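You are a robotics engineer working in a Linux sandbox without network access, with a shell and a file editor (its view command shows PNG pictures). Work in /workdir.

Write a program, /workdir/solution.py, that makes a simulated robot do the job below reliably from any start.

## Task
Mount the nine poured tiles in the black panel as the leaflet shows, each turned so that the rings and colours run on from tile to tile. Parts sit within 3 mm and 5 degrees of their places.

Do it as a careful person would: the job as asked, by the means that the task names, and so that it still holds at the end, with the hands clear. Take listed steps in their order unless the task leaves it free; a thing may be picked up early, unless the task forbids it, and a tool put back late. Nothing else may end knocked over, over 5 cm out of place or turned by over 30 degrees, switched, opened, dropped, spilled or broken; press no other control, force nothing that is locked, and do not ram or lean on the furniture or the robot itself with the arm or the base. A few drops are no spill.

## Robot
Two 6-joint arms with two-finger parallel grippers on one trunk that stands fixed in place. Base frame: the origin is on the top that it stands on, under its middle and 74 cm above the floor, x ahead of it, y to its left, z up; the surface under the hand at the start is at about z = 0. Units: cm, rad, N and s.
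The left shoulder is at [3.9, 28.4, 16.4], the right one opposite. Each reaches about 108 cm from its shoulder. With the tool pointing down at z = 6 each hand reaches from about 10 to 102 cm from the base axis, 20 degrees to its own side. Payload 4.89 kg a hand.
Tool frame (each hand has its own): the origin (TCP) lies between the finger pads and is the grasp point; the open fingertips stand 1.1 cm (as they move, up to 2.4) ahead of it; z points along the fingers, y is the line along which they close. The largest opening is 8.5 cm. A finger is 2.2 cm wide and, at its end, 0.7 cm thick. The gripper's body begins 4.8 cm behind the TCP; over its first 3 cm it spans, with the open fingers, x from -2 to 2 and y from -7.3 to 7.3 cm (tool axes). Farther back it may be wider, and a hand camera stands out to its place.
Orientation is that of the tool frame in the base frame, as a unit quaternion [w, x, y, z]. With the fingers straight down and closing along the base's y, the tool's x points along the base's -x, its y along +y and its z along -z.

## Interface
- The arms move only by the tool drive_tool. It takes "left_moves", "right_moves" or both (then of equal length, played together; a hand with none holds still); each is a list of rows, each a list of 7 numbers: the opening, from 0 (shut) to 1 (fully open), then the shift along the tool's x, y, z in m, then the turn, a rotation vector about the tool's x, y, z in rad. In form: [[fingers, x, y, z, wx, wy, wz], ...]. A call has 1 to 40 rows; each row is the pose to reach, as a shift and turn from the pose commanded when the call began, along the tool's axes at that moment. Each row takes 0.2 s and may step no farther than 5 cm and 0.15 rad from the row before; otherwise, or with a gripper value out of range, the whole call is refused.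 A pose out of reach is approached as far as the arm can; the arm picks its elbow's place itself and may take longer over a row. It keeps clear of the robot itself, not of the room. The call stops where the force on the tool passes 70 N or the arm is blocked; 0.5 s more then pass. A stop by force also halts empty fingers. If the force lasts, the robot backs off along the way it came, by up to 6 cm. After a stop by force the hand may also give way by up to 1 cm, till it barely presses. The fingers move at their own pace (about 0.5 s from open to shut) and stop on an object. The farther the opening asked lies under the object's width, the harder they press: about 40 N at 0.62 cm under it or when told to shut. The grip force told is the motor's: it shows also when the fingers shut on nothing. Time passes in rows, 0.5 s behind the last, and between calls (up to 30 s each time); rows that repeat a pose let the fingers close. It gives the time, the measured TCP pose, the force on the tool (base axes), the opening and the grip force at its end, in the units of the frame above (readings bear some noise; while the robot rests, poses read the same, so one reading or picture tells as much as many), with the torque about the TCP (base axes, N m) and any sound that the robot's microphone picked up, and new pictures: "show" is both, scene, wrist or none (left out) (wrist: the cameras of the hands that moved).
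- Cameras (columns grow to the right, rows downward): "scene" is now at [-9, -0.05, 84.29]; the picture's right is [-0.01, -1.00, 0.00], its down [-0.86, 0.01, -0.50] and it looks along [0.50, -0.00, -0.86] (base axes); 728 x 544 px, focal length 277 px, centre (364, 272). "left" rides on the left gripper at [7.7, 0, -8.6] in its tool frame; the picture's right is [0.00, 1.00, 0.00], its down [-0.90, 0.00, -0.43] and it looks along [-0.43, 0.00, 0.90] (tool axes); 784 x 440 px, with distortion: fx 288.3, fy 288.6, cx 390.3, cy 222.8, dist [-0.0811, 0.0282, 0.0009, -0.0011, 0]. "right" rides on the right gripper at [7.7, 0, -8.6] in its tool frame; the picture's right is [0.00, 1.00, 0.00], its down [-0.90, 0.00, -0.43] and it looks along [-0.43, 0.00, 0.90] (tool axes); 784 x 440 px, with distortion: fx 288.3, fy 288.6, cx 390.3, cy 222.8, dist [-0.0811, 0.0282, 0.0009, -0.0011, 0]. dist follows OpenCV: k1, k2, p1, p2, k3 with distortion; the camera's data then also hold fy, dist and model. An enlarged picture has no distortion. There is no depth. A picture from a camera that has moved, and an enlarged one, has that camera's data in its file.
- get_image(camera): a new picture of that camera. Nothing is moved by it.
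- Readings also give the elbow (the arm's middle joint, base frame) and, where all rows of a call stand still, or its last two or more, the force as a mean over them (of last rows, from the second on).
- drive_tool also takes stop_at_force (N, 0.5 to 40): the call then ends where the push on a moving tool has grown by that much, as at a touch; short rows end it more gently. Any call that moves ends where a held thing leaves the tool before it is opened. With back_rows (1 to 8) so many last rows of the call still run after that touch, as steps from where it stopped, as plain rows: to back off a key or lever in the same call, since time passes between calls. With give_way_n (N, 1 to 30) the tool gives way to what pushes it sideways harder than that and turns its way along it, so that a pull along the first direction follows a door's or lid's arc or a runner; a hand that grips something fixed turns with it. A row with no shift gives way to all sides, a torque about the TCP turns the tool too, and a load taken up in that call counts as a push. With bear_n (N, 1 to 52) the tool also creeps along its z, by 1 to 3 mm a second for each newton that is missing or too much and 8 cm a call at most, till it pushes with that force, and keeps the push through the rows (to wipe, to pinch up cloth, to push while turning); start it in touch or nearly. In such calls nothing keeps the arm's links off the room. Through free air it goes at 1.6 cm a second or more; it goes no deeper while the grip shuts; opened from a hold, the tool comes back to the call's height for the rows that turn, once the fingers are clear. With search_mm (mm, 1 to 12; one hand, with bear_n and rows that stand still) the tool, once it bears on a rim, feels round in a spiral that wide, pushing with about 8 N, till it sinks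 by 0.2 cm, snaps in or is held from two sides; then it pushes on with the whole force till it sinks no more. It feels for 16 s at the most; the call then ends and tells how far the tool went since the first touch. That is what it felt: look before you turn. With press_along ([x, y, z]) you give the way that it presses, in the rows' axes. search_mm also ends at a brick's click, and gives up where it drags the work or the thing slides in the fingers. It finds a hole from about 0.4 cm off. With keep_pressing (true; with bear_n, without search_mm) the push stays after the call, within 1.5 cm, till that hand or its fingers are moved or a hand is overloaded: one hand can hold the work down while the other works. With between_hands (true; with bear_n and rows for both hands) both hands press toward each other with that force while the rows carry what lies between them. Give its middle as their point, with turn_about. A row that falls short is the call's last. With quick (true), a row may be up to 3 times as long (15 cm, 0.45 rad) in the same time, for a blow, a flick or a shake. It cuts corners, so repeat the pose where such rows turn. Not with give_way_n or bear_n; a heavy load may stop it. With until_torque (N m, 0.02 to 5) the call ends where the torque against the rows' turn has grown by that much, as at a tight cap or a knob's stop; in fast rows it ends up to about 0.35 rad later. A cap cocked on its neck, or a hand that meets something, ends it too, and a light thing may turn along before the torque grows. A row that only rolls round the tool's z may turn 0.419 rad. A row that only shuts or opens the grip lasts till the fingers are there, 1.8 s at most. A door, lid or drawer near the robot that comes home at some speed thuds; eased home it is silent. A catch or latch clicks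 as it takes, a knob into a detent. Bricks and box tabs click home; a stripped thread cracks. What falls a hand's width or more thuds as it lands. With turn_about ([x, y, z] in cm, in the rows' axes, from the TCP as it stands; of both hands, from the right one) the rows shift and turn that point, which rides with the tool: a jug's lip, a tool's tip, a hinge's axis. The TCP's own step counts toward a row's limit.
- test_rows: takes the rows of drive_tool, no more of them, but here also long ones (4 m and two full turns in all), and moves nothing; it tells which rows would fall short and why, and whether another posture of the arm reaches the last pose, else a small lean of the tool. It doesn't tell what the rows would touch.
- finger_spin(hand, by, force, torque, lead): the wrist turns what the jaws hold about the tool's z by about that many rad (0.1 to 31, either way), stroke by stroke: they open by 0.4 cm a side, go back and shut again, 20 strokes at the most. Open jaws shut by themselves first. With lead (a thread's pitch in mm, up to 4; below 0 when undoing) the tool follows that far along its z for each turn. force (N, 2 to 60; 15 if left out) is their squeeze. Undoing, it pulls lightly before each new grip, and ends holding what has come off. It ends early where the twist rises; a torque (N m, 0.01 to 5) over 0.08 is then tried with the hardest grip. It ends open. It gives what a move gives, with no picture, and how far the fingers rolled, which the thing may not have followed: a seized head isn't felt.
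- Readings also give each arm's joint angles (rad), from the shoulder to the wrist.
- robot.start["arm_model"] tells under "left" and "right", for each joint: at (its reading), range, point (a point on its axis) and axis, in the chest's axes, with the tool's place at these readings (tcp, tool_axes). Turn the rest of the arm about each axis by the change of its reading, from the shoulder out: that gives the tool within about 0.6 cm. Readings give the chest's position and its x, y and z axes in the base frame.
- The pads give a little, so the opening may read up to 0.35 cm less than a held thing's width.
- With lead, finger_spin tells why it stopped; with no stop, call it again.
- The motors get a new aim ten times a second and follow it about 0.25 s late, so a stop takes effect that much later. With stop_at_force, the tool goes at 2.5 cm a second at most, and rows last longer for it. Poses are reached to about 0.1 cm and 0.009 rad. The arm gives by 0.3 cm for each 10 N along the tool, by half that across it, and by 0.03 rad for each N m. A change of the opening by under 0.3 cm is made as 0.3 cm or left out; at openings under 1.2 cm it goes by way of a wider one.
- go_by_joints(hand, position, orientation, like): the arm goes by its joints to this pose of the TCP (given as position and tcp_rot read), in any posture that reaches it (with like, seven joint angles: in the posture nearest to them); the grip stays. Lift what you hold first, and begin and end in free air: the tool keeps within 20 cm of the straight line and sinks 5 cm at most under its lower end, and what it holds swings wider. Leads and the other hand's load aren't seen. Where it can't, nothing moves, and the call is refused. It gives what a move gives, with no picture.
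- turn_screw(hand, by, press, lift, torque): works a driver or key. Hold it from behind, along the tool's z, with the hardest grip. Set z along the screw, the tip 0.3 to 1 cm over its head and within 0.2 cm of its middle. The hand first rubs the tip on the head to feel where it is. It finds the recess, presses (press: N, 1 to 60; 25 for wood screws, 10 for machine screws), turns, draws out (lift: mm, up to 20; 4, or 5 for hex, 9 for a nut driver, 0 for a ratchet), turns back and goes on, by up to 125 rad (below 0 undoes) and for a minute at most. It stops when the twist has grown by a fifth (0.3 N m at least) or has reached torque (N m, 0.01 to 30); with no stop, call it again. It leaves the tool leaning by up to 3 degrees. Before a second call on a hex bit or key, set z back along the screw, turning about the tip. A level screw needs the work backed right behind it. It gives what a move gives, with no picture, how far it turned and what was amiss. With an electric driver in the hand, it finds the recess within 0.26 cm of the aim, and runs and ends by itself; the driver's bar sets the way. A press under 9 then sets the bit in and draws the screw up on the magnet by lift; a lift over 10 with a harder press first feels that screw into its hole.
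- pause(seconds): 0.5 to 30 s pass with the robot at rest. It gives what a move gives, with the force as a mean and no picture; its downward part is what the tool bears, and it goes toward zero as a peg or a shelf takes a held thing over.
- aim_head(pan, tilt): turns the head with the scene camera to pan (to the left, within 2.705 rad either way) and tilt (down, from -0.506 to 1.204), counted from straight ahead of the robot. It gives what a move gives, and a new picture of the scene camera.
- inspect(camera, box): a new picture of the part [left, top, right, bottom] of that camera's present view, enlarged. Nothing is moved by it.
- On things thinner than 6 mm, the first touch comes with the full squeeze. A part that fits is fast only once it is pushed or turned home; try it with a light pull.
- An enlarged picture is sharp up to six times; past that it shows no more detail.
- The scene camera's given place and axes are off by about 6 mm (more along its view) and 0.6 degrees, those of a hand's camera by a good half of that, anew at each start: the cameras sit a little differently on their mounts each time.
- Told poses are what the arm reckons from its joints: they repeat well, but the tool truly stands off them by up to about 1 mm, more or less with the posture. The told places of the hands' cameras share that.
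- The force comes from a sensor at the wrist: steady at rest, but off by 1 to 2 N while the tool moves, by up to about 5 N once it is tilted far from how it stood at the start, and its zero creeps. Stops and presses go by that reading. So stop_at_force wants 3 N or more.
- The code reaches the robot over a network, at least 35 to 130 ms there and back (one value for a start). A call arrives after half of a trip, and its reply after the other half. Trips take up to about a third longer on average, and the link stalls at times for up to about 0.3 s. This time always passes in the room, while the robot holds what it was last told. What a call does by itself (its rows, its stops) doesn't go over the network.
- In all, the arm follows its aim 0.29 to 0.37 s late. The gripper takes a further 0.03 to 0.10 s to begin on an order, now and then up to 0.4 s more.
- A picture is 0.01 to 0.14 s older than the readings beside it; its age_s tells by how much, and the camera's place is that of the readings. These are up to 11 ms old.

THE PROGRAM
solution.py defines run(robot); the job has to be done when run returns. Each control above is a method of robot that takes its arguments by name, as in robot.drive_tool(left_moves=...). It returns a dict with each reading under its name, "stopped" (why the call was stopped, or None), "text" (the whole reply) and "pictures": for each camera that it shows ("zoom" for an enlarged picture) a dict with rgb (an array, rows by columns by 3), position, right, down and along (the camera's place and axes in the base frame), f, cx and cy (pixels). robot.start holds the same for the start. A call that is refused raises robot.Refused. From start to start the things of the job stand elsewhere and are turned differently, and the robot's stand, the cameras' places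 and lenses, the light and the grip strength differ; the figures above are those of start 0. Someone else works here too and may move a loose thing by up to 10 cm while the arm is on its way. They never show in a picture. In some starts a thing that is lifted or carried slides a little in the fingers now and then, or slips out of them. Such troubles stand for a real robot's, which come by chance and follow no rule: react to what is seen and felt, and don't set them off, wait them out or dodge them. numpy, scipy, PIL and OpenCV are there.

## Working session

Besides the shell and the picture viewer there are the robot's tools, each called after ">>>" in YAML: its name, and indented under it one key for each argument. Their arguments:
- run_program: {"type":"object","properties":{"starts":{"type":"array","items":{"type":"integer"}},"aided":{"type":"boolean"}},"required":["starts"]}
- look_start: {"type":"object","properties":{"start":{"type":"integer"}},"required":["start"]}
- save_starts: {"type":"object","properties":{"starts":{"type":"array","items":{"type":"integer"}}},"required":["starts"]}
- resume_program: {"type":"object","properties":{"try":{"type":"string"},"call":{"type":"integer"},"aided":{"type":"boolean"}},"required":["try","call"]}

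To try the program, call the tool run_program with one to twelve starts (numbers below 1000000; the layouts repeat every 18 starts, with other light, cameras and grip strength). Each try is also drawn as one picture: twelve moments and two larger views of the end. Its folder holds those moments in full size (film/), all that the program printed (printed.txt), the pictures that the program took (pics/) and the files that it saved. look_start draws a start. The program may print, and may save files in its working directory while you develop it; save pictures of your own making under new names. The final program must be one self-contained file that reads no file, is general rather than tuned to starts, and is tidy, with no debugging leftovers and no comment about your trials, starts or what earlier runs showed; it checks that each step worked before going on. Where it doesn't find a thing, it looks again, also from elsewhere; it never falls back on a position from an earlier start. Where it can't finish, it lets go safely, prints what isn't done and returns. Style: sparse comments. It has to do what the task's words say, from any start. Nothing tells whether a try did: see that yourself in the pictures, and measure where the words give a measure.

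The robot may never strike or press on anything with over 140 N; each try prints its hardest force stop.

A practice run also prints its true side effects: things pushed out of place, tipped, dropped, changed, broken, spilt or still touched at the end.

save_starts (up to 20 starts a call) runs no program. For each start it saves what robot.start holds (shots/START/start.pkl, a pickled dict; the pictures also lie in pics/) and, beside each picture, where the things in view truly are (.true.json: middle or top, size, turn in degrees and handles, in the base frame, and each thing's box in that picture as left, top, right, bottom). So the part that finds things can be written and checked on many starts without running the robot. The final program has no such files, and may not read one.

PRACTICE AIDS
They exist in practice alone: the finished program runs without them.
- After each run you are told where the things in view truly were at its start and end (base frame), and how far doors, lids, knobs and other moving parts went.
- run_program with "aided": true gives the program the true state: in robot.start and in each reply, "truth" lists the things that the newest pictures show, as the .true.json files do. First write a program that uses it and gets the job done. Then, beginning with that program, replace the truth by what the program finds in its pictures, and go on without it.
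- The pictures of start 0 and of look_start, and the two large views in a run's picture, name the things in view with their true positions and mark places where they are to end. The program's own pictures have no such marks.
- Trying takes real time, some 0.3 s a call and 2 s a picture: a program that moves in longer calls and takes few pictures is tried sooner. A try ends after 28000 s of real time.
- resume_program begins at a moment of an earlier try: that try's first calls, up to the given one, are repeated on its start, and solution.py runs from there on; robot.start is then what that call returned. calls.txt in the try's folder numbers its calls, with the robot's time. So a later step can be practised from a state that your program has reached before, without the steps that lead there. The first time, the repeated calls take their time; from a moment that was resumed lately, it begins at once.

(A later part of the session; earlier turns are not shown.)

>>> resume_program:
  try: "028_start207"
  call: 133
  aided: true

```text
start 207: the program ran to its end; ended at 255 s after 3 calls; force stops 0; side effects: none; picture: runs/029_start207/film.png
truly, at the start (base frame, cm): mounting panel middle [31.8, 4.7, 1.5], turned -90.0 degrees; blue poured tile middle [20.7, 31.2, 1.4], turned -14.0 degrees; purple poured tile middle [40.5, -22.3, 1.4], turned 63.0 degrees; pink poured tile middle [39.9, 30.4, 1.4], turned -34.0 degrees; teal poured tile middle [45.9, -13.9, 1.4], turned -71.0 degrees; white poured tile middle [16.3, 9.6, 1.1], turned 59.0 degrees; red poured tile middle [31.0, 19.5, 1.4], turned -96.0 degrees; green poured tile middle [27.7, -23.7, 1.4], turned 44.0 degrees; yellow poured tile middle [46.7, 12.8, 1.4], turned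 -96.0 degrees; orange poured tile middle [28.3, -11.0, 1.4], turned -132.0 degrees; leaflet middle [62.8, 4.0, 13.3], turned -90.0 degrees; tile work board middle [35.1, 4.7, 0.3], turned -90.0 degrees
truly, at the end (base frame, cm): mounting panel middle [31.8, 4.7, 1.5], turned -90.0 degrees; blue poured tile middle [20.7, 31.2, 1.4], turned -14.0 degrees; purple poured tile middle [40.5, -22.3, 1.4], turned 63.0 degrees; pink poured tile middle [39.9, 30.4, 1.4], turned -34.0 degrees; teal poured tile middle [45.9, -13.9, 1.4], turned -71.0 degrees; white poured tile middle [31.9, 4.6, 2.6], turned -90.0 degrees; red poured tile middle [31.0, 19.5, 1.4], turned -96.0 degrees; green poured tile middle [27.7, -23.7, 1.4], turned 44.0 degrees; yellow poured tile middle [30.0, 28.6, 1.4], turned 90.0 degrees; orange poured tile middle [28.3, -11.0, 1.4], turned -132.0 degrees; tile work board middle [35.1, 4.7, 0.3], turned -90.0 degrees; leaflet middle [62.8, 4.0, 13.3], turned -90.0 degrees
[29.98 28.77  3.61] [ 0.  0. -0.] 1.569536474033863 [-0.009, -0.291, 0.0, 2.705, 2.416, 1.569, 1.569]
every row is in reach
every row is in reach
[29.97 29.65  3.09] [30.02 29.66  3.14] [-0.812, -0.178, 0.0, 2.745, 1.845, 1.028, 0.529] time_s: 255.0
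left_position: [30.02, 29.66, 3.14]
left_tcp_rot: [-0.302, -0.634, 0.647, -0.297]
left_wrist_force: [0.0, -1.4, 0.4]
left_moment: [0.17, 0.03, 0.04]
left_grip_width: 6.43
left_grasp_force: 0.0
left_joint angles: [-0.812, -0.178, 0.0, 2.745, 1.845, 1.028, 0.529]
left_elbow: [1.4, 36.09, 58.21]
right_position: [-28.84, -77.54, 36.77]
right_tcp_rot: [0.001, 0.965, 0.261, 0.002]
right_wr
```

```bash
cd /workdir/dev; ls -la; wc -l p*.py; cat build.sh; ls ../ | head -50
```

```text
total 1120
drwxr-xr-x 2 agent agent   4096 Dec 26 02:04 .
drwxr-xr-x 7 agent agent   4096 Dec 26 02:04 ..
-rw-r--r-- 1 agent agent   1653 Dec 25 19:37 base.py
-rwxr-xr-x 1 agent agent    232 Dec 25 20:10 build.sh
-rw-r--r-- 1 agent agent   6251 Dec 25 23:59 dbg.py
-rw-r--r-- 1 agent agent   1133 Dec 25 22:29 drop.py
-rw-r--r-- 1 agent agent   1411 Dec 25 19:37 ex1.py
-rw-r--r-- 1 agent agent   2143 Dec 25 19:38 ex2.py
-rw-r--r-- 1 agent agent   1692 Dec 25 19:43 ex3.py
-rw-r--r-- 1 agent agent   2453 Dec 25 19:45 ex4.py
-rw-r--r-- 1 agent agent   2498 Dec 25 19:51 ex5.py
-rw-r--r-- 1 agent agent   1254 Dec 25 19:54 ex6.py
-rw-r--r-- 1 agent agent 701932 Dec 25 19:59 faces.pkl
-rw-r--r-- 1 agent agent  55613 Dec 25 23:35 fallback_v1.py
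-rw-r--r-- 1 agent agent    779 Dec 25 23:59 flip.py
-rw-r--r-- 1 agent agent   1255 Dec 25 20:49 lib.py
-rw-r--r-- 1 agent agent   2043 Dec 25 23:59 lib2.py
-rw-r--r-- 1 agent agent    478 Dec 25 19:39 mont.py
-rw-r--r-- 1 agent agent    992 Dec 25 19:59 mount.pkl
-rw-r--r-- 1 agent agent   6939 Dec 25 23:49 p0_geo.bak
-rw-r--r-- 1 agent agent   7853 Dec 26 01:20 p0_geo.py
-rw-r--r-- 1 agent agent  23085 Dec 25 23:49 p1_see.bak
-rw-r--r-- 1 agent agent  22505 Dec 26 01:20 p1_see.py
-rw-r--r-- 1 agent agent   6287 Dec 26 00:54 p2_arm.py
-rw-r--r-- 1 agent agent  19799 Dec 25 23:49 p3_job.bak
-rw-r--r-- 1 agent agent  22819 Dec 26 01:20 p3_job.py
-rw-r--r-- 1 agent agent   2304 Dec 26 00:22 places.json
-rw-r--r-- 1 agent agent   1029 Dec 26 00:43 probe.py
-rw-r--r-- 1 agent agent    800 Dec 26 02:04 res1.py
-rw-r--r-- 1 agent agent   1938 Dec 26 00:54 shove.py
-rw-r--r-- 1 agent agent   2145 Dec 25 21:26 summ.py
-rw-r--r-- 1 agent agent   1026 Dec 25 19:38 t1.py
-rw-r--r-- 1 agent agent   1108 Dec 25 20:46 t10.py
-rw-r--r-- 1 agent agent    550 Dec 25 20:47 t11.py
-rw-r--r-- 1 agent agent   1022 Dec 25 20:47 t12.py
-rw-r--r-- 1 agent agent   1880 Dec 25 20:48 t13.py
-rw-r--r-- 1 agent agent   1259 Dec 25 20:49 t14.py
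-rw-r--r-- 1 agent agent    527 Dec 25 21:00 t15.py
-rw-r--r-- 1 agent agent    528 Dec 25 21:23 t16.py
-rw-r--r-- 1 agent agent   1030 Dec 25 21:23 t17.py
-rw-r--r-- 1 agent agent   1791 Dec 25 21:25 t18.py
-rw-r--r-- 1 agent agent    651 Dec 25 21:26 t19.py
-rw-r--r-- 1 agent agent   1096 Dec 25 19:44 t2.py
-rw-r--r-- 1 agent agent    508 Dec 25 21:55 t20.py
-rw-r--r-- 1 agent agent   1490 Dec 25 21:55 t21.py
-rw-r--r-- 1 agent agent    362 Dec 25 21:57 t22.py
-rw-r--r-- 1 agent agent   1074 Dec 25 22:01 t23.py
-rw-r--r-- 1 agent agent    477 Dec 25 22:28 t24.py
-rw-r--r-- 1 agent agent    534 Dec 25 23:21 t25.py
-rw-r--r-- 1 agent agent   1140 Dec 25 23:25 t26.py
-rw-r--r-- 1 agent agent   1540 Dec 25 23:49 t27.py
-rw-r--r-- 1 agent agent    848 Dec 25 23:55 t28.py
-rw-r--r-- 1 agent agent    634 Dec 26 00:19 t29.py
-rw-r--r-- 1 agent agent    508 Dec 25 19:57 t3.py
-rw-r--r-- 1 agent agent    647 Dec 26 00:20 t30.py
-rw-r--r-- 1 agent agent    926 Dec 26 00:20 t31.py
-rw-r--r-- 1 agent agent   1003 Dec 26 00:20 t32.py
-rw-r--r-- 1 agent agent    329 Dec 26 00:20 t33.py
-rw-r--r-- 1 agent agent    693 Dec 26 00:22 t34.py
-rw-r--r-- 1 agent agent    712 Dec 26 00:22 t35.py
-rw-r--r-- 1 agent agent    449 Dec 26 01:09 t36.py
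-rw-r--r-- 1 agent agent   1016 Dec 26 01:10 t37.py
-rw-r--r-- 1 agent agent   1449 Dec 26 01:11 t38.py
-rw-r--r-- 1 agent agent    786 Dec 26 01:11 t39.py
-rw-r--r-- 1 agent agent    820 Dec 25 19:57 t4.py
-rw-r--r-- 1 agent agent   1399 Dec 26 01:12 t40.py
-rw-r--r-- 1 agent agent   1314 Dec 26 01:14 t41.py
-rw-r--r-- 1 agent agent   1160 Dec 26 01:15 t42.py
-rw-r--r-- 1 agent agent   1048 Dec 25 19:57 t5.py
-rw-r--r-- 1 agent agent   1683 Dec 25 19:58 t6.py
-rw-r--r-- 1 agent agent   1069 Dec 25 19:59 t7.py
-rw-r--r-- 1 agent agent   1577 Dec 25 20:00 t8.py
-rw-r--r-- 1 agent agent    977 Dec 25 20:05 t9.py
  217 p0_geo.py
  450 p1_see.py
  157 p2_arm.py
  488 p3_job.py
   17 probe.py
 1329 total
#!/bin/bash
cd /workdir/dev
cat p0_geo.py p1_see.py p2_arm.py p3_job.py > ../solution.py
for extra in "$@"; do cat $extra >> ../solution.py; done
python3 -m py_compile ../solution.py && rm -rf ../__pycache__ && wc -l ../solution.py
dev
pics
runs
shots
solution.py
start0
```

```bash
cd /workdir/dev; cat p0_geo.py p1_see.py
```

```text
"""Mount nine poured tiles in the black panel, as the leaflet shows. Lengths are in cm."""
import collections
import copy
import functools
import itertools

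import cv2
import numpy as np
from scipy.ndimage import gaussian_filter1d
from scipy.optimize import least_squares
from scipy.spatial.transform import Rotation

TILE, TILE_HEIGHT, PAINT, BEVEL = 5.0, 1.5, 0.56, 0.12
PANEL, PANEL_HEIGHT, PANEL_TOP = 21.2, 1.7, 2.3
PITCH, POCKET, POCKET_DEPTH, CHAMFER = 6.4, 5.13, 0.5, 0.09
# A level tile's top: on the table, on the board, in a pocket, on the ribs, on a mounted tile.
REST_HEIGHTS = (1.5, 2.1, 3.3, 3.8, 4.8)
SEARCH_HEIGHTS = (2.0, 4.0)
SHEET_WIDTH, SHEET_LENGTH, SHEET_LEAN = 42.0, 30.3, np.radians(29.5)
# The leaflet's view from above: its middle on the sheet, and its side.
PLAN_MIDDLE, PLAN_SIDE = (12.55, 6.65), 10.25
PLAN_SCALE, PRINT_SHIFT = PLAN_SIDE / PANEL, (0.075, -0.08, 0)
FACE = 4.5
ALIKE, SURE = 0.68, 0.8
FAINT = 0.5
# How far a fit may shift and turn a tile that lies level, and one that may lean.
FLAT_GIVE, FREE_GIVE = (0.3, 0.3, 0.01, 0.002, 0.002, 0.1), (0.5, 0.5, 0.7, 0.15, 0.15, 0.2)
# The tint of a tile's bare wood against the board, as logarithms.
WOOD = (0.31, 0.04, -0.35)

# Row and column in the view from above, in the order of the leaflet's steps.
CELLS = {"centre": (1, 1), "yellow": (2, 1), "purple": (0, 1), "red": (1, 2), "teal": (1, 0),
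         "orange": (2, 2), "green": (2, 0), "pink": (0, 2), "blue": (0, 0)}

FULL_OPENING = 8.5
SQUEEZE, RELEASE = 4.3, 5.4
GRIP_DEPTHS, GRIP_OPENINGS = (0.85, 0.7, 0.5), (6.4, 5.7)
# Shift along the tile and lean of the tool, in the order in which they are tried.
GRIP_STYLES = ([(0, 0)], [(1.3, 0), (-1.3, 0), (0, 0.2), (0, -0.2)], [(0, 0.4), (0, -0.4)], [(0, 0.65), (0, -0.65)])
TRAVEL_Z, LOOK_Z = 8.0, 17.0
TURNING_LEAN, TURNING_LIFT = np.radians(50), 2.4
CAMERA, WRIST = (7.7, 0, -8.6), (0, 0, -24)
TABLE = (-3, 62, -52, 52)
NEAR_VIEW, WIDE_VIEW = [150, 40, 630, 400], [60, 0, 724, 375]


# ---------------------------------------------------------------- geometry

def frame(position=(0, 0, 0), turn=(0, 0, 0)):
    T = np.eye(4)
    T[:3, :3] = Rotation.from_rotvec(turn).as_matrix()
    T[:3, 3] = position
    return T


def level(x, y, z, yaw=0.0):
    return frame((x, y, z), (0, 0, yaw))


DOWN = frame(turn=(np.pi, 0, 0))
inv = np.linalg.inv


def apply(T, points):
    return np.asarray(points, float) @ T[:3, :3].T + T[:3, 3]


def nudged(T, step):
    """T shifted by step[:3] and turned about its origin by step[3:], along the base's axes."""
    out = frame(turn=step[3:]) @ T
    out[:3, 3] = T[:3, 3] + step[:3]
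    return out


def raised(T, height):
    return level(0, 0, height) @ T


def yaw_of(T):
    return np.arctan2(T[1, 0], T[0, 0])


def wrap(angle, period=2 * np.pi):
    return (angle + period / 2) % period - period / 2


def turn_between(A, B):
    return Rotation.from_matrix(A[:3, :3].T @ B[:3, :3]).as_rotvec()


def distance(A, B):
    return np.linalg.norm(A[:3, 3] - B[:3, 3])


def square(side):
    return side / 2 * np.array([[-1, 1, 0], [1, 1, 0], [1, -1, 0], [-1, -1, 0.0]])


def misplacement(A, B):
    """How far apart a tile's corners are in two poses."""
    return np.abs(apply(inv(A) @ B, square(TILE)) - square(TILE)).max()


def interpolate(start, poses, step, turn):
    out = []
    for goal in poses:
        rotation = turn_between(start, goal)
        count = int(max(1, np.ceil(distance(start, goal) / step), np.ceil(np.linalg.norm(rotation) / turn)))
        for share in np.arange(1, count + 1) / count:
            T = start @ frame(turn=share * rotation)
            T[:3, 3] += share * (goal[:3, 3] - start[:3, 3])
            out.append(T)
        start = goal
    return out


class Box:
    def __init__(self, pose, low, high):
        self.pose, self.into = pose, inv(pose)
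        self.low, self.high = np.minimum(low, high), np.maximum(low, high)

    def gap(self, points):
        local = apply(self.into, points)
        out = np.maximum(self.low - local, local - self.high)
        return np.linalg.norm(np.maximum(out, 0), axis=-1) + np.minimum(out.max(axis=-1), 0)

    def hides(self, eye, points):
        start = apply(self.into, eye)
        ray = apply(self.into, points) - start + 1e-9
        a, b = (self.low - start) / ray, (self.high - start) / ray
        enter, leave = np.minimum(a, b).max(axis=-1), np.maximum(a, b).min(axis=-1)
        return (enter < leave) & (enter < 1) & (leave > 0)

    def grown(self, margin):
        return Box(self.pose, self.low - margin, self.high + margin)

    def surface(self, spacing):
        axes = [np.linspace(a, b, int((b - a) / spacing) + 2) for a, b in zip(self.low, self.high)]
        grid = np.stack(np.meshgrid(*axes), axis=-1).reshape(-1, 3)
        return apply(self.pose, grid[((grid == self.low) | (grid == self.high)).any(axis=1)])


# The post of the robot's head: its foot, the bar on that, and the column.
POST = [Box(np.eye(4), (-7, -5.8, 0), (4.9, 5.8, 6)), Box(np.eye(4), (-9, -2.8, 6), (7.7, 2.8, 10.5)),
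        Box(np.eye(4), (-9, -2.3, 10.5), (-0.5, 2.3, 60))]


def tile_box(T):
    return Box(T, (-TILE / 2, -TILE / 2, -TILE_HEIGHT), (TILE / 2, TILE / 2, 0))


def panel_box(T):
    return Box(T, (-PANEL / 2, -PANEL / 2, -PANEL_HEIGHT), (PANEL / 2, PANEL / 2, 0))


def sheet_frame(foot):
    return foot @ frame(turn=(np.pi / 2 - SHEET_LEAN, 0, 0))


def leaflet_box(foot):
    return Box(sheet_frame(foot), (-SHEET_WIDTH / 2, 0, -18), (SHEET_WIDTH / 2, SHEET_LENGTH, 0))


def seat(panel, name):
    row, column = CELLS[name]
    return panel @ level((column - 1) * PITCH, (1 - row) * PITCH, TILE_HEIGHT - POCKET_DEPTH)


def tips_ahead(opening):
    return np.interp(opening, (0, 5.0, 5.6, 6.5, 8.5), (2.41, 2.09, 1.97, 1.75, 1.09))


def finger_boxes(tool, opening):
    """Pads and their backs."""
    inner, tip = opening / 2, tips_ahead(opening)
    return [Box(tool, (-width, side * (inner + near), tip - 3.8), (width, side * (inner + far), tip - back))
            for side in (-1, 1) for width, near, far, back in ((1.1, 0, 0.72, 0), (0.9, 0.72, 1.45, 0.62))]


def hand_boxes(tool, opening):
    """Fingers, their links and the palm."""
    inner, tip = opening / 2, tips_ahead(opening)
    return finger_boxes(tool, opening) + [Box(tool, (-2, -4.4, -8.8), (2, 4.4, -4.8))] + [
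        Box(tool, (-1.2, side * inner, -8.8), (1.2, side * (inner + far), tip - back))
        for side in (-1, 1) for far, back in ((1.6, 3.6), (4.4, 4.6))]


@functools.lru_cache
def hand_points(opening):
    """Points on the whole hand with its camera and wrist, in the tool's frame."""
    tool = np.eye(4)
    boxes = hand_boxes(tool, opening) + [Box(tool, (-5.8, -4.5, -31), (4.5, 4.5, -8.4)),
                                         Box(tool, (4.5, -2, -13), (9.8, 2, -8.4))]
    return np.vstack([box.surface(0.35 if i < 4 else 2.0) for i, box in enumerate(boxes)])


def quarter_turns(middle):
    """The tool's poses that stand a lying tile on a flank, and those that lay it over from there.

    middle is at the tile's centre, turned like a tool that points down."""
    def tool(turn, lean, lift):
        tips = middle @ frame(turn=(0, turn, 0)) @ frame((0, 0, -0.35), (0, lean, 0))
        return raised(tips @ level(0, 0, -tips_ahead(TILE)), lift)

    standing, stages = (TILE - TILE_HEIGHT) / 2, []
    for start, before, after in ((0, 0, standing), (np.pi / 2, standing, 0)):
        lean, turns = TURNING_LEAN - start, start - np.linspace(0, np.pi / 2, 4)
        swing = [tool(turn, lean, TURNING_LIFT) for turn in turns]
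        stages.append([tool(turns[0], lean, before), *swing, tool(turns[-1], lean, after)])
    return stages


def clearance(points, poses, boxes):
    cloud = np.vstack([apply(T, points) for T in poses])
    return min((box.gap(cloud).min() for box in boxes), default=np.inf)


# ---------------------------------------------------------------- pictures

class View:
    def __init__(self, picture, mount_error=np.eye(4), balance=1.0, blockers=()):
        self.image = (picture["rgb"] * balance).astype(np.float32)
        self.f, self.middle = picture["f"], np.array([picture["cx"], picture["cy"]])
        self.size = np.array(self.image.shape[1::-1])
        axes = np.column_stack([picture[key] for key in ("right", "down", "along")])
        self.told = frame(picture["position"], Rotation.from_matrix(axes).as_rotvec())
        pose = self.told @ mount_error
        self.eye, self.into, self.blockers = pose[:3, 3], inv(pose), list(blockers)
        self.blurred = {}

    def relative_to(self, T):
        """The same picture with its camera told in another frame, and nothing taken to block it."""
        view = copy.copy(self)
        view.eye, view.into, view.blockers = apply(inv(T), self.eye), self.into @ T, []
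        return view

    def project(self, points):
        local = apply(self.into, points)
        return self.middle + self.f * local[..., :2] / np.maximum(local[..., 2:], 1.0)

    def scale(self, point):
        """Pixels per cm."""
        return self.f / max(1.0, apply(self.into, point)[2])

    def sees(self, points, others=()):
        pixels = self.project(points)
        seen = ((pixels > 3) & (pixels < self.size - 3)).all(axis=-1)
        for box in (*self.blockers, *others):
            seen &= ~box.hides(self.eye, points)
        return seen

    def sample(self, pixels, blur=0.0):
        blur = round(blur * 2) / 2
        if blur not in self.blurred:
            self.blurred[blur] = cv2.GaussianBlur(self.image, (0, 0), blur) if blur else self.image
        table = (pixels - 0.5).astype(np.float32).reshape(len(pixels), -1, 2)
        colours = cv2.remap(self.blurred[blur], table, None, cv2.INTER_LINEAR, borderMode=cv2.BORDER_REPLICATE)
        return colours.reshape(*pixels.shape[:-1], 3)

    def colours(self, points, spacing):
        """Colours at a grid of points, smoothed to suit its spacing."""
        return self.sample(self.project(points), 0.45 * spacing * self.scale(points.mean(axis=(0, 1))))

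    def box_round(self, points):
        pixels = np.clip(self.project(points), 0, self.size)
        return [int(v) for v in (*pixels.min(axis=0), *pixels.max(axis=0))]


def grid(xs, ys, z=0.0):
    x, y = np.meshgrid(xs, ys)
    return np.stack([x, y, np.full_like(x, z)], axis=-1)


def ground(area, z, spacing):
    left, right, near, far = area
    return grid(np.arange(left, right, spacing), np.arange(near, far, spacing), z)


def peaks_of(score, least, count):
    peaks = np.argwhere((score == cv2.dilate(score, np.ones((5, 5)))) & (score > least))
    return sorted(map(tuple, peaks), key=lambda at: -score[at])[:count]


def around(T, reach):
    x, y = T[:2, 3]
    return x - reach, x + reach, y - reach, y + reach


# ---------------------------------------------------------------- fitting by edges

def side_edges(side, z, bright, quarters=range(4), offset=(0, 0, 0)):
    """Pieces of a square's sides, each as its start, its end and the way to the brighter side.

    That way is zero if unknown, and FAINT long for an edge that need not show."""
    cuts = np.linspace(-0.46 * side, 0.46 * side, int(side * 1.6) + 1)
    pieces = np.array([[(side / 2, a, z), (side / 2, b, z), bright] for a, b in zip(cuts, cuts[1:])])
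    out = np.concatenate([np.empty((0, 3, 3))] + [apply(level(0, 0, 0, k * np.pi / 2), pieces) for k in quarters])
    out[:, :2] += offset
    return out


def facing(eye, side, depth, least, sign=1):
    """Which walls of a square show wider than the least width, and which are turned away."""
    widths = sign * (np.array([eye[0], eye[1], -eye[0], -eye[1]]) - side / 2) * depth / np.linalg.norm(eye)
    return np.flatnonzero(widths > least), np.flatnonzero(widths < 0)


def panel_edges(eye, pixel):
    """From close by, the panel's foot is lost in its shadow, but all rims of the pockets show."""
    close = eye[2] < 19
    shown, hidden = facing(eye, PANEL, PANEL_HEIGHT, 2 * pixel)
    edges = [side_edges(PANEL, 0, (1, 0, 0), hidden), side_edges(PANEL, 0, (-1, 0, 0), shown),
             side_edges(PANEL, -PANEL_HEIGHT, (1, 0, 0), [] if close else shown)]
    for x, y in itertools.product((-PITCH, 0, PITCH), repeat=2):
        shown, hidden = facing(eye - (x, y, 0), POCKET, POCKET_DEPTH - CHAMFER, 1.5 * pixel, -1)
        edges += [side_edges(POCKET, -CHAMFER, (1, 0, 0), shown, (x, y, 0)),
                  side_edges(POCKET, -POCKET_DEPTH, (-1, 0, 0), shown, (x, y, 0)),
                  side_edges(POCKET + 2 * CHAMFER, 0, (FAINT, 0, 0), hidden if close else [], (x, y, 0))]
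    return np.concatenate(edges)


def tile_edges(eye, pixel):
    shown, hidden = facing(eye, TILE, PAINT, 3 * pixel)
    thin = [k for k in range(4) if k not in shown and k not in hidden]
    unknown = (0, 0, 0)
    return np.concatenate([side_edges(TILE, 0, unknown), side_edges(TILE, -PAINT, unknown, shown),
                           side_edges(TILE, BEVEL - TILE_HEIGHT, unknown, [*shown, *thin])])


def overturned_edges(eye, pixel):
    shown, _ = facing(eye, TILE, PAINT, 3 * pixel)
    unknown = (0, 0, 0)
    return np.concatenate([side_edges(TILE - BEVEL / 2, -BEVEL / 4, unknown),
                           side_edges(TILE, PAINT - TILE_HEIGHT, unknown, shown),
                           side_edges(TILE, -TILE_HEIGHT, unknown, shown)])


def plan_edges(eye, pixel):
    return side_edges(PLAN_SIDE, 0, (1, 0, 0))


def find_edges(view, T, edges, reach):
    """For each piece: where the picture shows it, the normal there, and whether it shows at all."""
    start, end = (view.project(apply(T, edges[:, i])) for i in (0, 1))
    normal = (end - start)[:, ::-1] * (1, -1)
    normal /= np.linalg.norm(normal, axis=1, keepdims=True) + 1e-9
    sign = np.sign(((view.project(apply(T, edges[:, 0] + edges[:, 2])) - start) * normal).sum(axis=1))
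    offsets = np.arange(-2 * np.ceil(reach) - 6, 2 * np.ceil(reach) + 7) / 2
    along = start[:, None] + (end - start)[:, None] * np.linspace(0, 1, 9)[:, None]
    profile = view.sample(along[:, :, None] + normal[:, None, None] * offsets[:, None]).mean(axis=1)
    slope = gaussian_filter1d(profile, 1.5, axis=1, order=1)
    strength = np.where(sign[:, None] == 0, np.linalg.norm(slope, axis=2), sign[:, None] * slope.mean(axis=2))
    inner, before, after = strength[:, 5:-5], strength[:, 4:-6], strength[:, 6:-4]
    peaks = np.where((inner >= before) & (inner > after), inner, 0) * np.exp(-0.5 * (offsets[5:-5] / reach) ** 2)
    rows, best = np.arange(len(edges)), peaks.argmax(axis=1)
    a, b, c = before[rows, best], inner[rows, best], after[rows, best]
    offset = offsets[5 + best] + np.clip(0.25 * (a - c) / (a - 2 * b + c - 1e-9), -0.5, 0.5)
    shows = peaks[rows, best] > 0.15 + 0.012 * profile.mean(axis=(1, 2))
    return (start + end) / 2 + normal * offset[:, None], normal, shows


def fit_edges(view, model, guess, give, reaches, others=()):
    """The pose at which a model's edges lie on the picture's, and the share of them that agree.

    give tells how far each shift and turn may well be from the guess."""
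< truncated lines 366-373 >
...m() < 8:
            return T, 0.0
        reach = max(1.5, reach * scale)
        spot, normal, shows = find_edges(view, T, edges, reach)
        middles, tolerance = edges[:, :2].mean(axis=1), max(0.5, 0.25 * reach)

        def misses(trial):
            return ((view.project(apply(nudged(guess, trial), middles)) - spot) * normal).sum(axis=1)

        def costs(trial):
            miss = misses(trial)[shows] / tolerance
            return np.concatenate([np.sign(miss) * np.sqrt(np.log1p(miss ** 2)), trial / give])

        step = least_squares(costs, step, x_scale=give, max_nfev=30).x
        hits = shows & (np.abs(misses(step)) < max(1.0, 0.04 * scale))
        agree = hits[hits | ~faint].mean()
    return nudged(guess, step), agree


# ---------------------------------------------------------------- leaflet

def plan_frame(foot):
    return sheet_frame(foot) @ level(*PLAN_MIDDLE, 0)


def printed_quads(view):
    """Corners of the dark, colourful quadrangles that stand on white paper."""
    paper = view.image.min(axis=2)
    white = cv2.dilate(cv2.blur(paper, (5, 5)), np.ones((view.size[1] // 5,) * 2))
    colourful = np.ptp(view.image, axis=2) > 0.45 * view.image.max(axis=2)
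    ink = cv2.morphologyEx((paper < 0.45 * white).astype(np.uint8), cv2.MORPH_OPEN, np.ones((3, 3)))
    outlines, tree = cv2.findContours(ink, cv2.RETR_CCOMP, cv2.CHAIN_APPROX_NONE)
    for outline in outlines:
        if cv2.contourArea(outline) < 600:
            continue
        solid = cv2.drawContours(np.zeros_like(ink), [outline], -1, 1, -1)
        width = int(np.sqrt(solid.sum()) / 6) | 1
        solid = cv2.morphologyEx(solid, cv2.MORPH_OPEN, np.ones((width, width)))
        if not solid.any() or not 0.2 < colourful[solid > 0].mean() < 0.7:
            continue
        pixels = np.argwhere(solid)[:, ::-1] + 0.5
        yield np.array([pixels[(pixels @ way).argmax()] for way in ((-1, -1), (1, -1), (1, 1), (-1, 1))])


def find_leaflet(view):
    """The middle of the leaflet's front foot, from the quadrangle that best fits its view from above."""
    fits = []
    for corners in printed_quads(view):
        def misses(v):
            plan = plan_frame(level(v[0], v[1], 0, v[2]))
            return (view.project(apply(plan, square(PLAN_SIDE))) - corners).ravel() / view.scale(plan[:3, 3])
        fit = least_squares(misses, (50.0, 0.0, -np.pi / 2))
        fits.append((np.abs(fit.fun).max(), level(fit.x[0], fit.x[1], 0, fit.x[2])))
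    miss, foot = min(fits, key=lambda fit: fit[0], default=(np.inf, None))
    return foot if miss < 0.6 else None


def face_grid(count):
    steps = (np.arange(count) + 0.5 - count / 2) * FACE / count
    return grid(steps, steps)


def read_faces(view, foot):
    """Each tile's face as the leaflet prints it, upright in the tile's own frame."""
    plan, agree = fit_edges(view, plan_edges, plan_frame(foot), (1, 1, 1, 0.1, 0.1, 0.1), (0.5, 0.3, 0.1, 0.04))
    if agree < 0.8 or not view.sees(apply(plan, square(PLAN_SIDE))).all():
        return None
    cells = {name: (column - 1, 1 - row, 0) for name, (row, column) in CELLS.items()}
    points = face_grid(36) + PRINT_SHIFT
    return {name: view.colours(apply(plan, (points + PITCH * np.array(cell)) * PLAN_SCALE), 0.05)
            for name, cell in cells.items()}


# ---------------------------------------------------------------- panel

def search_panel(view, area, yaw):
    """The place in the area that best shows a dark rim on a lighter ground."""
    spacing, half = 0.33, PANEL / 2
    left, right, near, far = area
    points = ground((left - 17, right + 17, near - 17, far + 17), PANEL_TOP, spacing)
    seen = view.sees(points).astype(np.float32)
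    light = np.log(view.colours(points, spacing).max(axis=2) + 10)
    steps = np.arange(-51, 52) * spacing
    best = (0.0, None)
    for angle in yaw + np.radians(np.arange(-45, 45, 3)):
        local = np.abs(apply(level(0, 0, 0, -angle), grid(steps, steps))[..., :2])
        extent = local.max(axis=2)
        rim, outside = ((extent > a) & (extent < b) for a, b in ((half - 1.2, half), (half + 0.1, half + 1.3)))
        counts, sums = ([cv2.matchTemplate(layer, mask.astype(np.float32), cv2.TM_CCORR) for mask in (rim, outside)]
                        for layer in (seen, seen * light))
        shown = np.minimum(counts[0] / rim.sum(), counts[1] / outside.sum())
        score = (sums[1] / (counts[1] + 1) - sums[0] / (counts[0] + 1)) * np.clip(shown / 0.6, 0, 1)
        row, column = np.unravel_index(score.argmax(), score.shape)
        if score.max() > best[0]:
            best = (score.max(), level(*points[row + 51, column + 51], angle))
    return best[1] if best[0] > 0.25 else None


def board_colour(view, panel):
    """The colour of the board round the panel."""
    rings = [side_edges(PANEL + margin, -PANEL_HEIGHT, (0, 0, 0))[:, 0] for margin in (3, 5, 7)]
    points = apply(panel, np.vstack(rings))
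    return np.median(view.sample(view.project(points[view.sees(points, [panel_box(panel)])]), 1.0), axis=0)


# ---------------------------------------------------------------- tiles

def pattern(colours, seen):
    """The ups and downs of the colours that are seen, freed of shading and brought to unit length."""
    weight = np.dstack([seen] * 3).astype(np.float32)
    shading, cover = (cv2.GaussianBlur(layer, (0, 0), len(colours) / 4) for layer in (colours * weight, weight))
    detail = (colours - shading / (cover + 1e-4)) * weight
    detail -= weight * detail.sum(axis=(0, 1)) / max(1, seen.sum())
    return detail.ravel() / np.sqrt((detail ** 2).sum() + 4 * detail.size)


def shrunk(face, count):
    return cv2.resize(face, (count, count), interpolation=cv2.INTER_AREA)


def hue_likeness(view, face, T):
    points = apply(T, face_grid(24))
    seen = view.sees(points)
    a, b = ((colours - colours.mean(axis=2, keepdims=True))[seen]
            for colours in (view.colours(points, FACE / 24), shrunk(face, 24)))
    return max(0.0, (a * b).sum() / np.sqrt((a ** 2).sum() * (b ** 2).sum() + 1e-6)) * min(1.0, seen.mean() / 0.8)


def likeness_at(view, face, T):
    points = apply(T, face_grid(24))
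    seen = view.sees(points)
    shown, wanted = pattern(view.colours(points, FACE / 24), seen), pattern(shrunk(face, 24), seen)
    return shown @ wanted * hue_likeness(view, face, T)


def fit_face(view, face, guess, give):
    """The pose at which a tile's face best lies on the picture, and how alike they are there."""
    step = np.zeros(6)
    for count in (12, 24):
        points = face_grid(count)
        seen = view.sees(apply(nudged(guess, step), points))
        wanted, blur = pattern(shrunk(face, count), seen), 0.45 * FACE / count * view.scale(guess[:3, 3])

        def misses(trial):
            shown = view.sample(view.project(apply(nudged(guess, trial), points)), blur)
            return np.concatenate([pattern(shown, seen) - wanted, 0.04 * trial / give])

        probes = np.diag((0.06, 0.06, 0.15, 0.03, 0.03, 0.02))
        step = least_squares(misses, step, x_scale=give, max_nfev=12, xtol=1e-3, ftol=1e-3, jac=lambda trial:
                             np.column_stack([(misses(trial + p) - misses(trial - p)) / (2 * p.sum())
                                              for p in probes])).x
    return nudged(guess, step), likeness_at(view, face, nudged(guess, step))


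def search_faces(view, faces, area, z):
    """For each face, the few level poses at height z where the picture is most like it."""
    spacing, radius = 0.28, 8
    points = ground(area, z, spacing)
    colours = view.colours(points, spacing)
    disc = (np.hypot(*np.mgrid[-radius:radius + 1, -radius:radius + 1]) <= radius + 0.2).astype(np.float32)
    inner = (slice(radius, -radius),) * 2

    def local_mean(layer):
        return cv2.filter2D(layer, -1, disc / disc.sum())[inner]

    seen = local_mean(view.sees(points).astype(np.float32)) > 0.9
    spread = np.sqrt(np.maximum(local_mean(colours ** 2) - local_mean(colours) ** 2, 0).sum(axis=2) + 60)
    tint = colours - colours.mean(axis=2, keepdims=True)
    vividness = np.sqrt(local_mean(tint ** 2).sum(axis=2) + 60)
    steps = np.arange(-radius, radius + 1) * spacing
    angles = np.radians(np.arange(0, 360, 10))
    found = {}
    for name, face in faces.items():
        smooth = cv2.GaussianBlur(face, (0, 0), 0.45 * spacing * len(face) / FACE)
        best, best_angle = np.zeros(seen.shape), np.zeros(seen.shape)
        for angle in angles:
            table = apply(level(0, 0, 0, -angle), grid(steps, steps))[..., :2] * len(face) / FACE + len(face) / 2 - 0.5
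            turned = cv2.remap(smooth, table.astype(np.float32), None, cv2.INTER_LINEAR, None, cv2.BORDER_REPLICATE)
            score = seen.astype(np.float32)
            for layer, norm, base in ((colours, spread, turned[disc > 0].mean(axis=0)),
                                      (tint, vividness, turned.mean(axis=2, keepdims=True))):
                kernel = (turned - base) * disc[..., None]
                kernel /= np.linalg.norm(kernel) * np.sqrt(disc.sum())
                score *= np.maximum(cv2.matchTemplate(layer, kernel, cv2.TM_CCORR), 0) / norm
            best_angle[score > best] = angle
            best = np.maximum(best, score)
        peaks = peaks_of(best, max(0.3, 0.75 * best.max()), 4)
        found[name] = [level(*points[inner][at], best_angle[at]) for at in peaks]
    return found


def find_tiles(view, faces, area, give):
    """The tiles that show in the area, each with its pose and likeness."""
    found = {}
    for z in SEARCH_HEIGHTS:
        missing = {name: face for name, face in faces.items() if name not in found or found[name][1] < SURE}
        for name, guesses in search_faces(view, missing, area, z).items():
            fits = [fit_face(view, faces[name], guess, give) for guess in guesses] + [found.get(name, (None, ALIKE))]
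            T, likeness = max(fits, key=lambda fit: fit[1])
            if T is not None:
                found[name] = T, likeness
    return {name: (T, likeness) for name, (T, likeness) in found.items()
            if not any(distance(T, rival) < 1.2 and better > likeness for rival, better in found.values())}


def fit_tile(view, face, guess, others=()):
    """A resting tile's pose, and the share of its edges that agree. It lies level unless the picture says no."""
    guess, _ = fit_face(view, face, guess, FREE_GIVE)
    reaches, ray = (0.15, 0.08, 0.05), guess[:3, 3] - view.eye
    fits = []
    for z in REST_HEIGHTS:
        if abs(z - guess[2, 3]) < 1.2:
            flat = level(*view.eye + ray * (z - view.eye[2]) / ray[2], yaw_of(guess))
            flat, _ = fit_face(view, face, flat, FLAT_GIVE)
            fits.append(fit_edges(view, tile_edges, flat, (0.1, 0.1, 0.04, 0.006, 0.006, 0.02), reaches, others))
    free = fit_edges(view, tile_edges, guess, (0.1, 0.1, 0.3, 0.04, 0.04, 0.02), reaches, others)
    flat = max(fits, key=lambda fit: fit[1] - 0.05 * distance(fit[0], free[0]), default=(guess, 0.0))
    T, agree = free if free[1] > flat[1] + 0.12 else flat
    return T if agree > 0.5 else guess, agree


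def woodiness(colours, board):
    tint = np.log((colours + 1) / board)
    return np.exp(-((tint - tint.mean(axis=-1, keepdims=True) - WOOD) ** 2).sum(axis=-1) / 0.04)


def search_backs(view, board, area, z, others):
    """The few level poses at height z where a wooden square of a tile's size stands out on all four sides."""
    spacing = 0.2
    points, steps = ground(area, z, spacing), np.arange(-16, 17) * spacing
    colours = view.colours(points, spacing)
    light, wood = np.log(colours + 10), woodiness(colours, board) * view.sees(points, others)
    best, best_angle = np.zeros(wood.shape), np.zeros(wood.shape)
    for angle in np.radians(np.arange(0, 90, 6)):
        x, y, _ = np.moveaxis(apply(level(0, 0, 0, -angle), grid(steps, steps)), 2, 0)
        inside = np.maximum(abs(x), abs(y)) < TILE / 2
        score = cv2.filter2D(wood, -1, inside / inside.sum())
        for out, along in ((x, y), (-x, y), (y, x), (-y, x)):
            outer, inner = ((abs(along) < TILE / 2) & (abs(out - TILE / 2 - off) < 0.25) for off in (0.25, -0.25))
            contrast = np.linalg.norm(cv2.filter2D(light, -1, outer / outer.sum() - inner / inner.sum()), axis=2)
            score *= np.sqrt(contrast / (contrast + 0.1))
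        best_angle[score > best] = angle
        best = np.maximum(best, score)
    return [level(*points[at], best_angle[at]) for at in peaks_of(best, 0.03, 3)]


def find_overturned(view, board, area, others):
    """The top of a tile that lies on its face, and how well the picture bears it out."""
    fits = []
    for z in REST_HEIGHTS:
        for guess, (rise, lean) in itertools.product(search_backs(view, board, area, z, others),
                                                     ((0.03, 0.005), (0.4, 0.2))):
            T, agree = fit_edges(view, overturned_edges, guess, (0.4, 0.4, rise, lean, lean, 0.1),
                                 (0.5, 0.3, 0.15, 0.08), others)
            points = apply(T, face_grid(12))
            wood = (woodiness(view.colours(points, 0.3), board) * view.sees(points, others)).mean()
            if clearance([(0, 0, -TILE_HEIGHT / 2)], [T], others) > 0.4:
                fits.append((T, (agree - lean / 2) * min(1.0, wood / 0.8)))
    return max(fits, key=lambda fit: fit[1], default=(None, 0.0))


def fit_held(view, face, expected):
    """A tile's pose between the pads, where it can only slide and pivot, and how well the picture bears it out."""
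    def refined(guess):
        T, agree = fit_edges(view, tile_edges, guess, (0.4, 0.1, 0.4, 0.015, 0.1, 0.015), (0.25, 0.12, 0.06))
        return T, agree * min(1.0, likeness_at(view, face, T) / ALIKE) ** 2

    best = refined(expected)
    if best[1] < 0.85:
        for slide, pivot in itertools.product((0, -0.9, 0.9), (0, -0.3, 0.3)):
            guess = nudged(expected, np.array([slide, 0, 0, 0, pivot, 0]))
            guess, _ = fit_face(view, face, guess, (0.7, 0.03, 0.1, 0.005, 0.15, 0.005))
            best = max(best, refined(guess), key=lambda fit: fit[1])
    return best


def solve_mount(sightings):
    """The error of a hand camera's mount that makes all sightings of the panel agree, and the worst miss."""
    corners = square(PANEL * 0.6)
    first = sightings[0][1]

    def mount(v):
        return frame(v[:3], v[3:6])

    def misses(v):
        panel = apply(level(v[6], v[7], PANEL_TOP, v[8]), corners)
        return np.concatenate([(apply(told @ mount(v) @ inv(told) @ T, corners) - panel).ravel()
                               for told, T in sightings])

    firmness = 0.04 / np.array((0.4, 0.4, 0.4, 0.006, 0.006, 0.006))
    fit = least_squares(lambda v: np.concatenate([misses(v), v[:6] * firmness]),
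                        (0, 0, 0, 0, 0, 0, *first[:2, 3], yaw_of(first)))
    return mount(fit.x), level(fit.x[6], fit.x[7], PANEL_TOP, fit.x[8]), np.abs(misses(fit.x)).max()
```

```bash
cd /workdir/dev; cat p2_arm.py; sed -n 140,160p p1_see.py
```

```text
# ---------------------------------------------------------------- arms

class Trouble(Exception):
    """A step did not work out."""


class Cramped(Trouble):
    """There is no room for the fingers."""


class Lost(Trouble):
    """A tile shows nowhere on the table."""


class Arm:
    ROLL_LIMIT = 2.98
    PARK_HEADING, PARK_RADIUS, PARK_Z = np.radians(150), 48.0, 37.0

    def __init__(self, robot, name):
        self.robot, self.name, self.reading = robot, name, robot.start
        self.side = 1 if name == "left" else -1
        model = robot.start["arm_model"][name]
        self.base = np.array(model["point"][0][:2])
        self.offset = abs(np.dot(np.subtract(model["tcp"][:2], self.base), model["axis"][1][:2]))
        self.opening = FULL_OPENING
        self.mount_error, self.balance = np.eye(4), np.ones(3)
        self.calibrated = self.parked = False

    @property
    def pose(self):
        w, x, y, z = self.reading[self.name + "_tcp_rot"]
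        return frame(self.reading[self.name + "_position"], Rotation.from_quat((x, y, z, w)).as_rotvec())

    @property
    def width(self):
        return self.reading[self.name + "_grip_width"]

    @property
    def holding(self):
        return self.opening == SQUEEZE and self.width > SQUEEZE + 0.25

    def radius(self, point):
        return np.linalg.norm(point[:2] - self.base)

    def heading(self, point):
        dx, dy = point[:2] - self.base
        return np.arctan2(dy, dx) + self.side * np.arcsin(min(1.0, self.offset / self.radius(point)))

    def roll(self, T):
        """The last joint's angle, for a tool that points down."""
        return wrap(yaw_of(T) - self.heading(T[:3, 3]) - np.pi)

    def lean(self, T):
        return turn_between(self.rolled(T[:3, 3], self.roll(T)), T)

    def rolled(self, point, roll, lean=(0, 0, 0)):
        return level(*point, self.heading(point) + np.pi + roll) @ DOWN @ frame(turn=lean)

    def may_reach(self, T):
        return 20 < self.radius(T[:3, 3]) < 99 and abs(self.roll(T)) < self.ROLL_LIMIT

    def sweep(self, start, goal, curved=False):
        """A way, straight or curved round the arm's foot, that turns the wrist as its joint allows."""
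        def numbers(T):
            x, y = T[:2, 3] - self.base
            place = (np.hypot(x, y), np.arctan2(y, x)) if curved else (x, y)
            return np.array([*place, T[2, 3], self.roll(T), *self.lean(T)])

        def pose(v):
            place = v[0] * np.array([np.cos(v[1]), np.sin(v[1])]) if curved else v[:2]
            return self.rolled(np.array([*(self.base + place), v[2]]), v[3], v[4:])

        a, b = numbers(start), numbers(goal)
        count = int(max(abs(b[3] - a[3]) / 0.6, distance(start, goal) / 8)) + 1
        return [pose(v) for v in np.linspace(a, b, count + 1)[1:]]

    def ways(self, goal, hub):
        """The direct way to the goal, then ways that do their turning over the hub."""
        start = self.pose
        yield self.sweep(start, goal)
        first, second = self.rolled(hub, self.roll(start)), self.rolled(hub, self.roll(goal))
        for leave, arrive in itertools.product((False, True), repeat=2):
            yield self.sweep(start, first, leave) + self.sweep(first, second) + self.sweep(second, goal, arrive)

    def rows(self, poses):
        start, rows, last = self.pose, [], np.zeros(3)
        for T in poses:
            turn = turn_between(start, T)
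            axis = turn / (np.linalg.norm(turn) + 1e-12)
            last = turn + 2 * np.pi * axis * np.round((last - turn) @ axis / (2 * np.pi))
            rows.append([float(v) for v in (self.opening / FULL_OPENING, *apply(inv(start), T[:3, 3]) / 100, *last)])
        return rows

    def can_follow(self, poses):
        try:
            reply = self.robot.test_rows(**{self.name + "_moves": self.rows(poses)})
        except self.robot.Refused:
            return False
        return "fall short" not in reply["text"]

    def move(self, poses, step=4.0, **options):
        """Returns why the move was stopped, if it was."""
        poses = interpolate(self.pose, poses, step, 0.135)
        for part in np.array_split(poses, len(poses) // 23 + 1):
            rows = self.rows(part)
            try:
                self.reading = self.robot.drive_tool(**{self.name + "_moves": rows + rows[-1:]}, show="none", **options)
            except self.robot.Refused as refusal:
                raise Trouble(f"the {self.name} arm refused a move: {refusal}") from refusal
            if self.reading["stopped"]:
                break
        return self.reading["stopped"]

    def go(self, poses, step=4.0):
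        stopped = self.move(poses, step)
        if stopped or distance(self.pose, poses[-1]) > 1.5:
            raise Trouble(f"the {self.name} arm did not arrive: {stopped}")

    def rise_to(self, z, step=1.5):
        if self.pose[2, 3] < z - 0.2:
            self.go([raised(self.pose, z - self.pose[2, 3])], step)

    def set_fingers(self, opening):
        self.opening = opening
        self.move([self.pose] * 2)

    def grip(self):
        before = self.opening
        self.set_fingers(SQUEEZE)
        if not TILE - 0.4 < self.width < TILE + 0.2:
            self.set_fingers(before)
            raise Trouble("the fingers did not close on a tile's sides")

    def lower_to(self, T, step=0.1):
        """Goes down to the pose or to a touch. Returns why it was stopped, if it was."""
        return self.move([T], step, stop_at_force=5)

    def swung(self, heading):
        return level(*self.base, self.PARK_Z, heading) @ level(
            self.PARK_RADIUS, -self.side * self.offset, 0, np.pi) @ DOWN

    def arc(self):
        return [self.swung(h) for h in np.linspace(0, self.side * self.PARK_HEADING, 31)]

    def park(self):
        """Swings the arm back, which bares the table round its foot."""
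        if not self.parked:
            above = raised(self.pose, self.PARK_Z - self.pose[2, 3])
            self.go([above] + self.sweep(above, self.swung(0)) + self.arc()[1:], step=4.6)
            self.parked = True

    def unpark(self, goal):
        above = self.rolled(np.array([*goal[:2], self.PARK_Z]), 0)
        self.parked = False
        self.go(self.arc()[::-1] + self.sweep(self.swung(0), above) + [self.rolled(goal, 0)], step=4.6)


    offset = offsets[5 + best] + np.clip(0.25 * (a - c) / (a - 2 * b + c - 1e-9), -0.5, 0.5)
    shows = peaks[rows, best] > 0.15 + 0.012 * profile.mean(axis=(1, 2))
    return (start + end) / 2 + normal * offset[:, None], normal, shows


def fit_edges(view, model, guess, give, reaches, others=()):
    """The pose at which a model's edges lie on the picture's, and the share of them that agree.

    give tells how far each shift and turn may well be from the guess."""
    step, agree = np.zeros(6), 0.0
    for reach in reaches:
        T = nudged(guess, step)
        scale = view.scale(T[:3, 3])
        edges = model(apply(inv(T), view.eye), 1 / scale)
        edges = edges[view.sees(apply(T, edges[:, :2]), others).all(axis=1)]
        faint = np.isclose(np.linalg.norm(edges[:, 2], axis=1), FAINT)
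        if (~faint).sum() < 8:
            return T, 0.0
        reach = max(1.5, reach * scale)
        spot, normal, shows = find_edges(view, T, edges, reach)
        middles, tolerance = edges[:, :2].mean(axis=1), max(0.5, 0.25 * reach)
```

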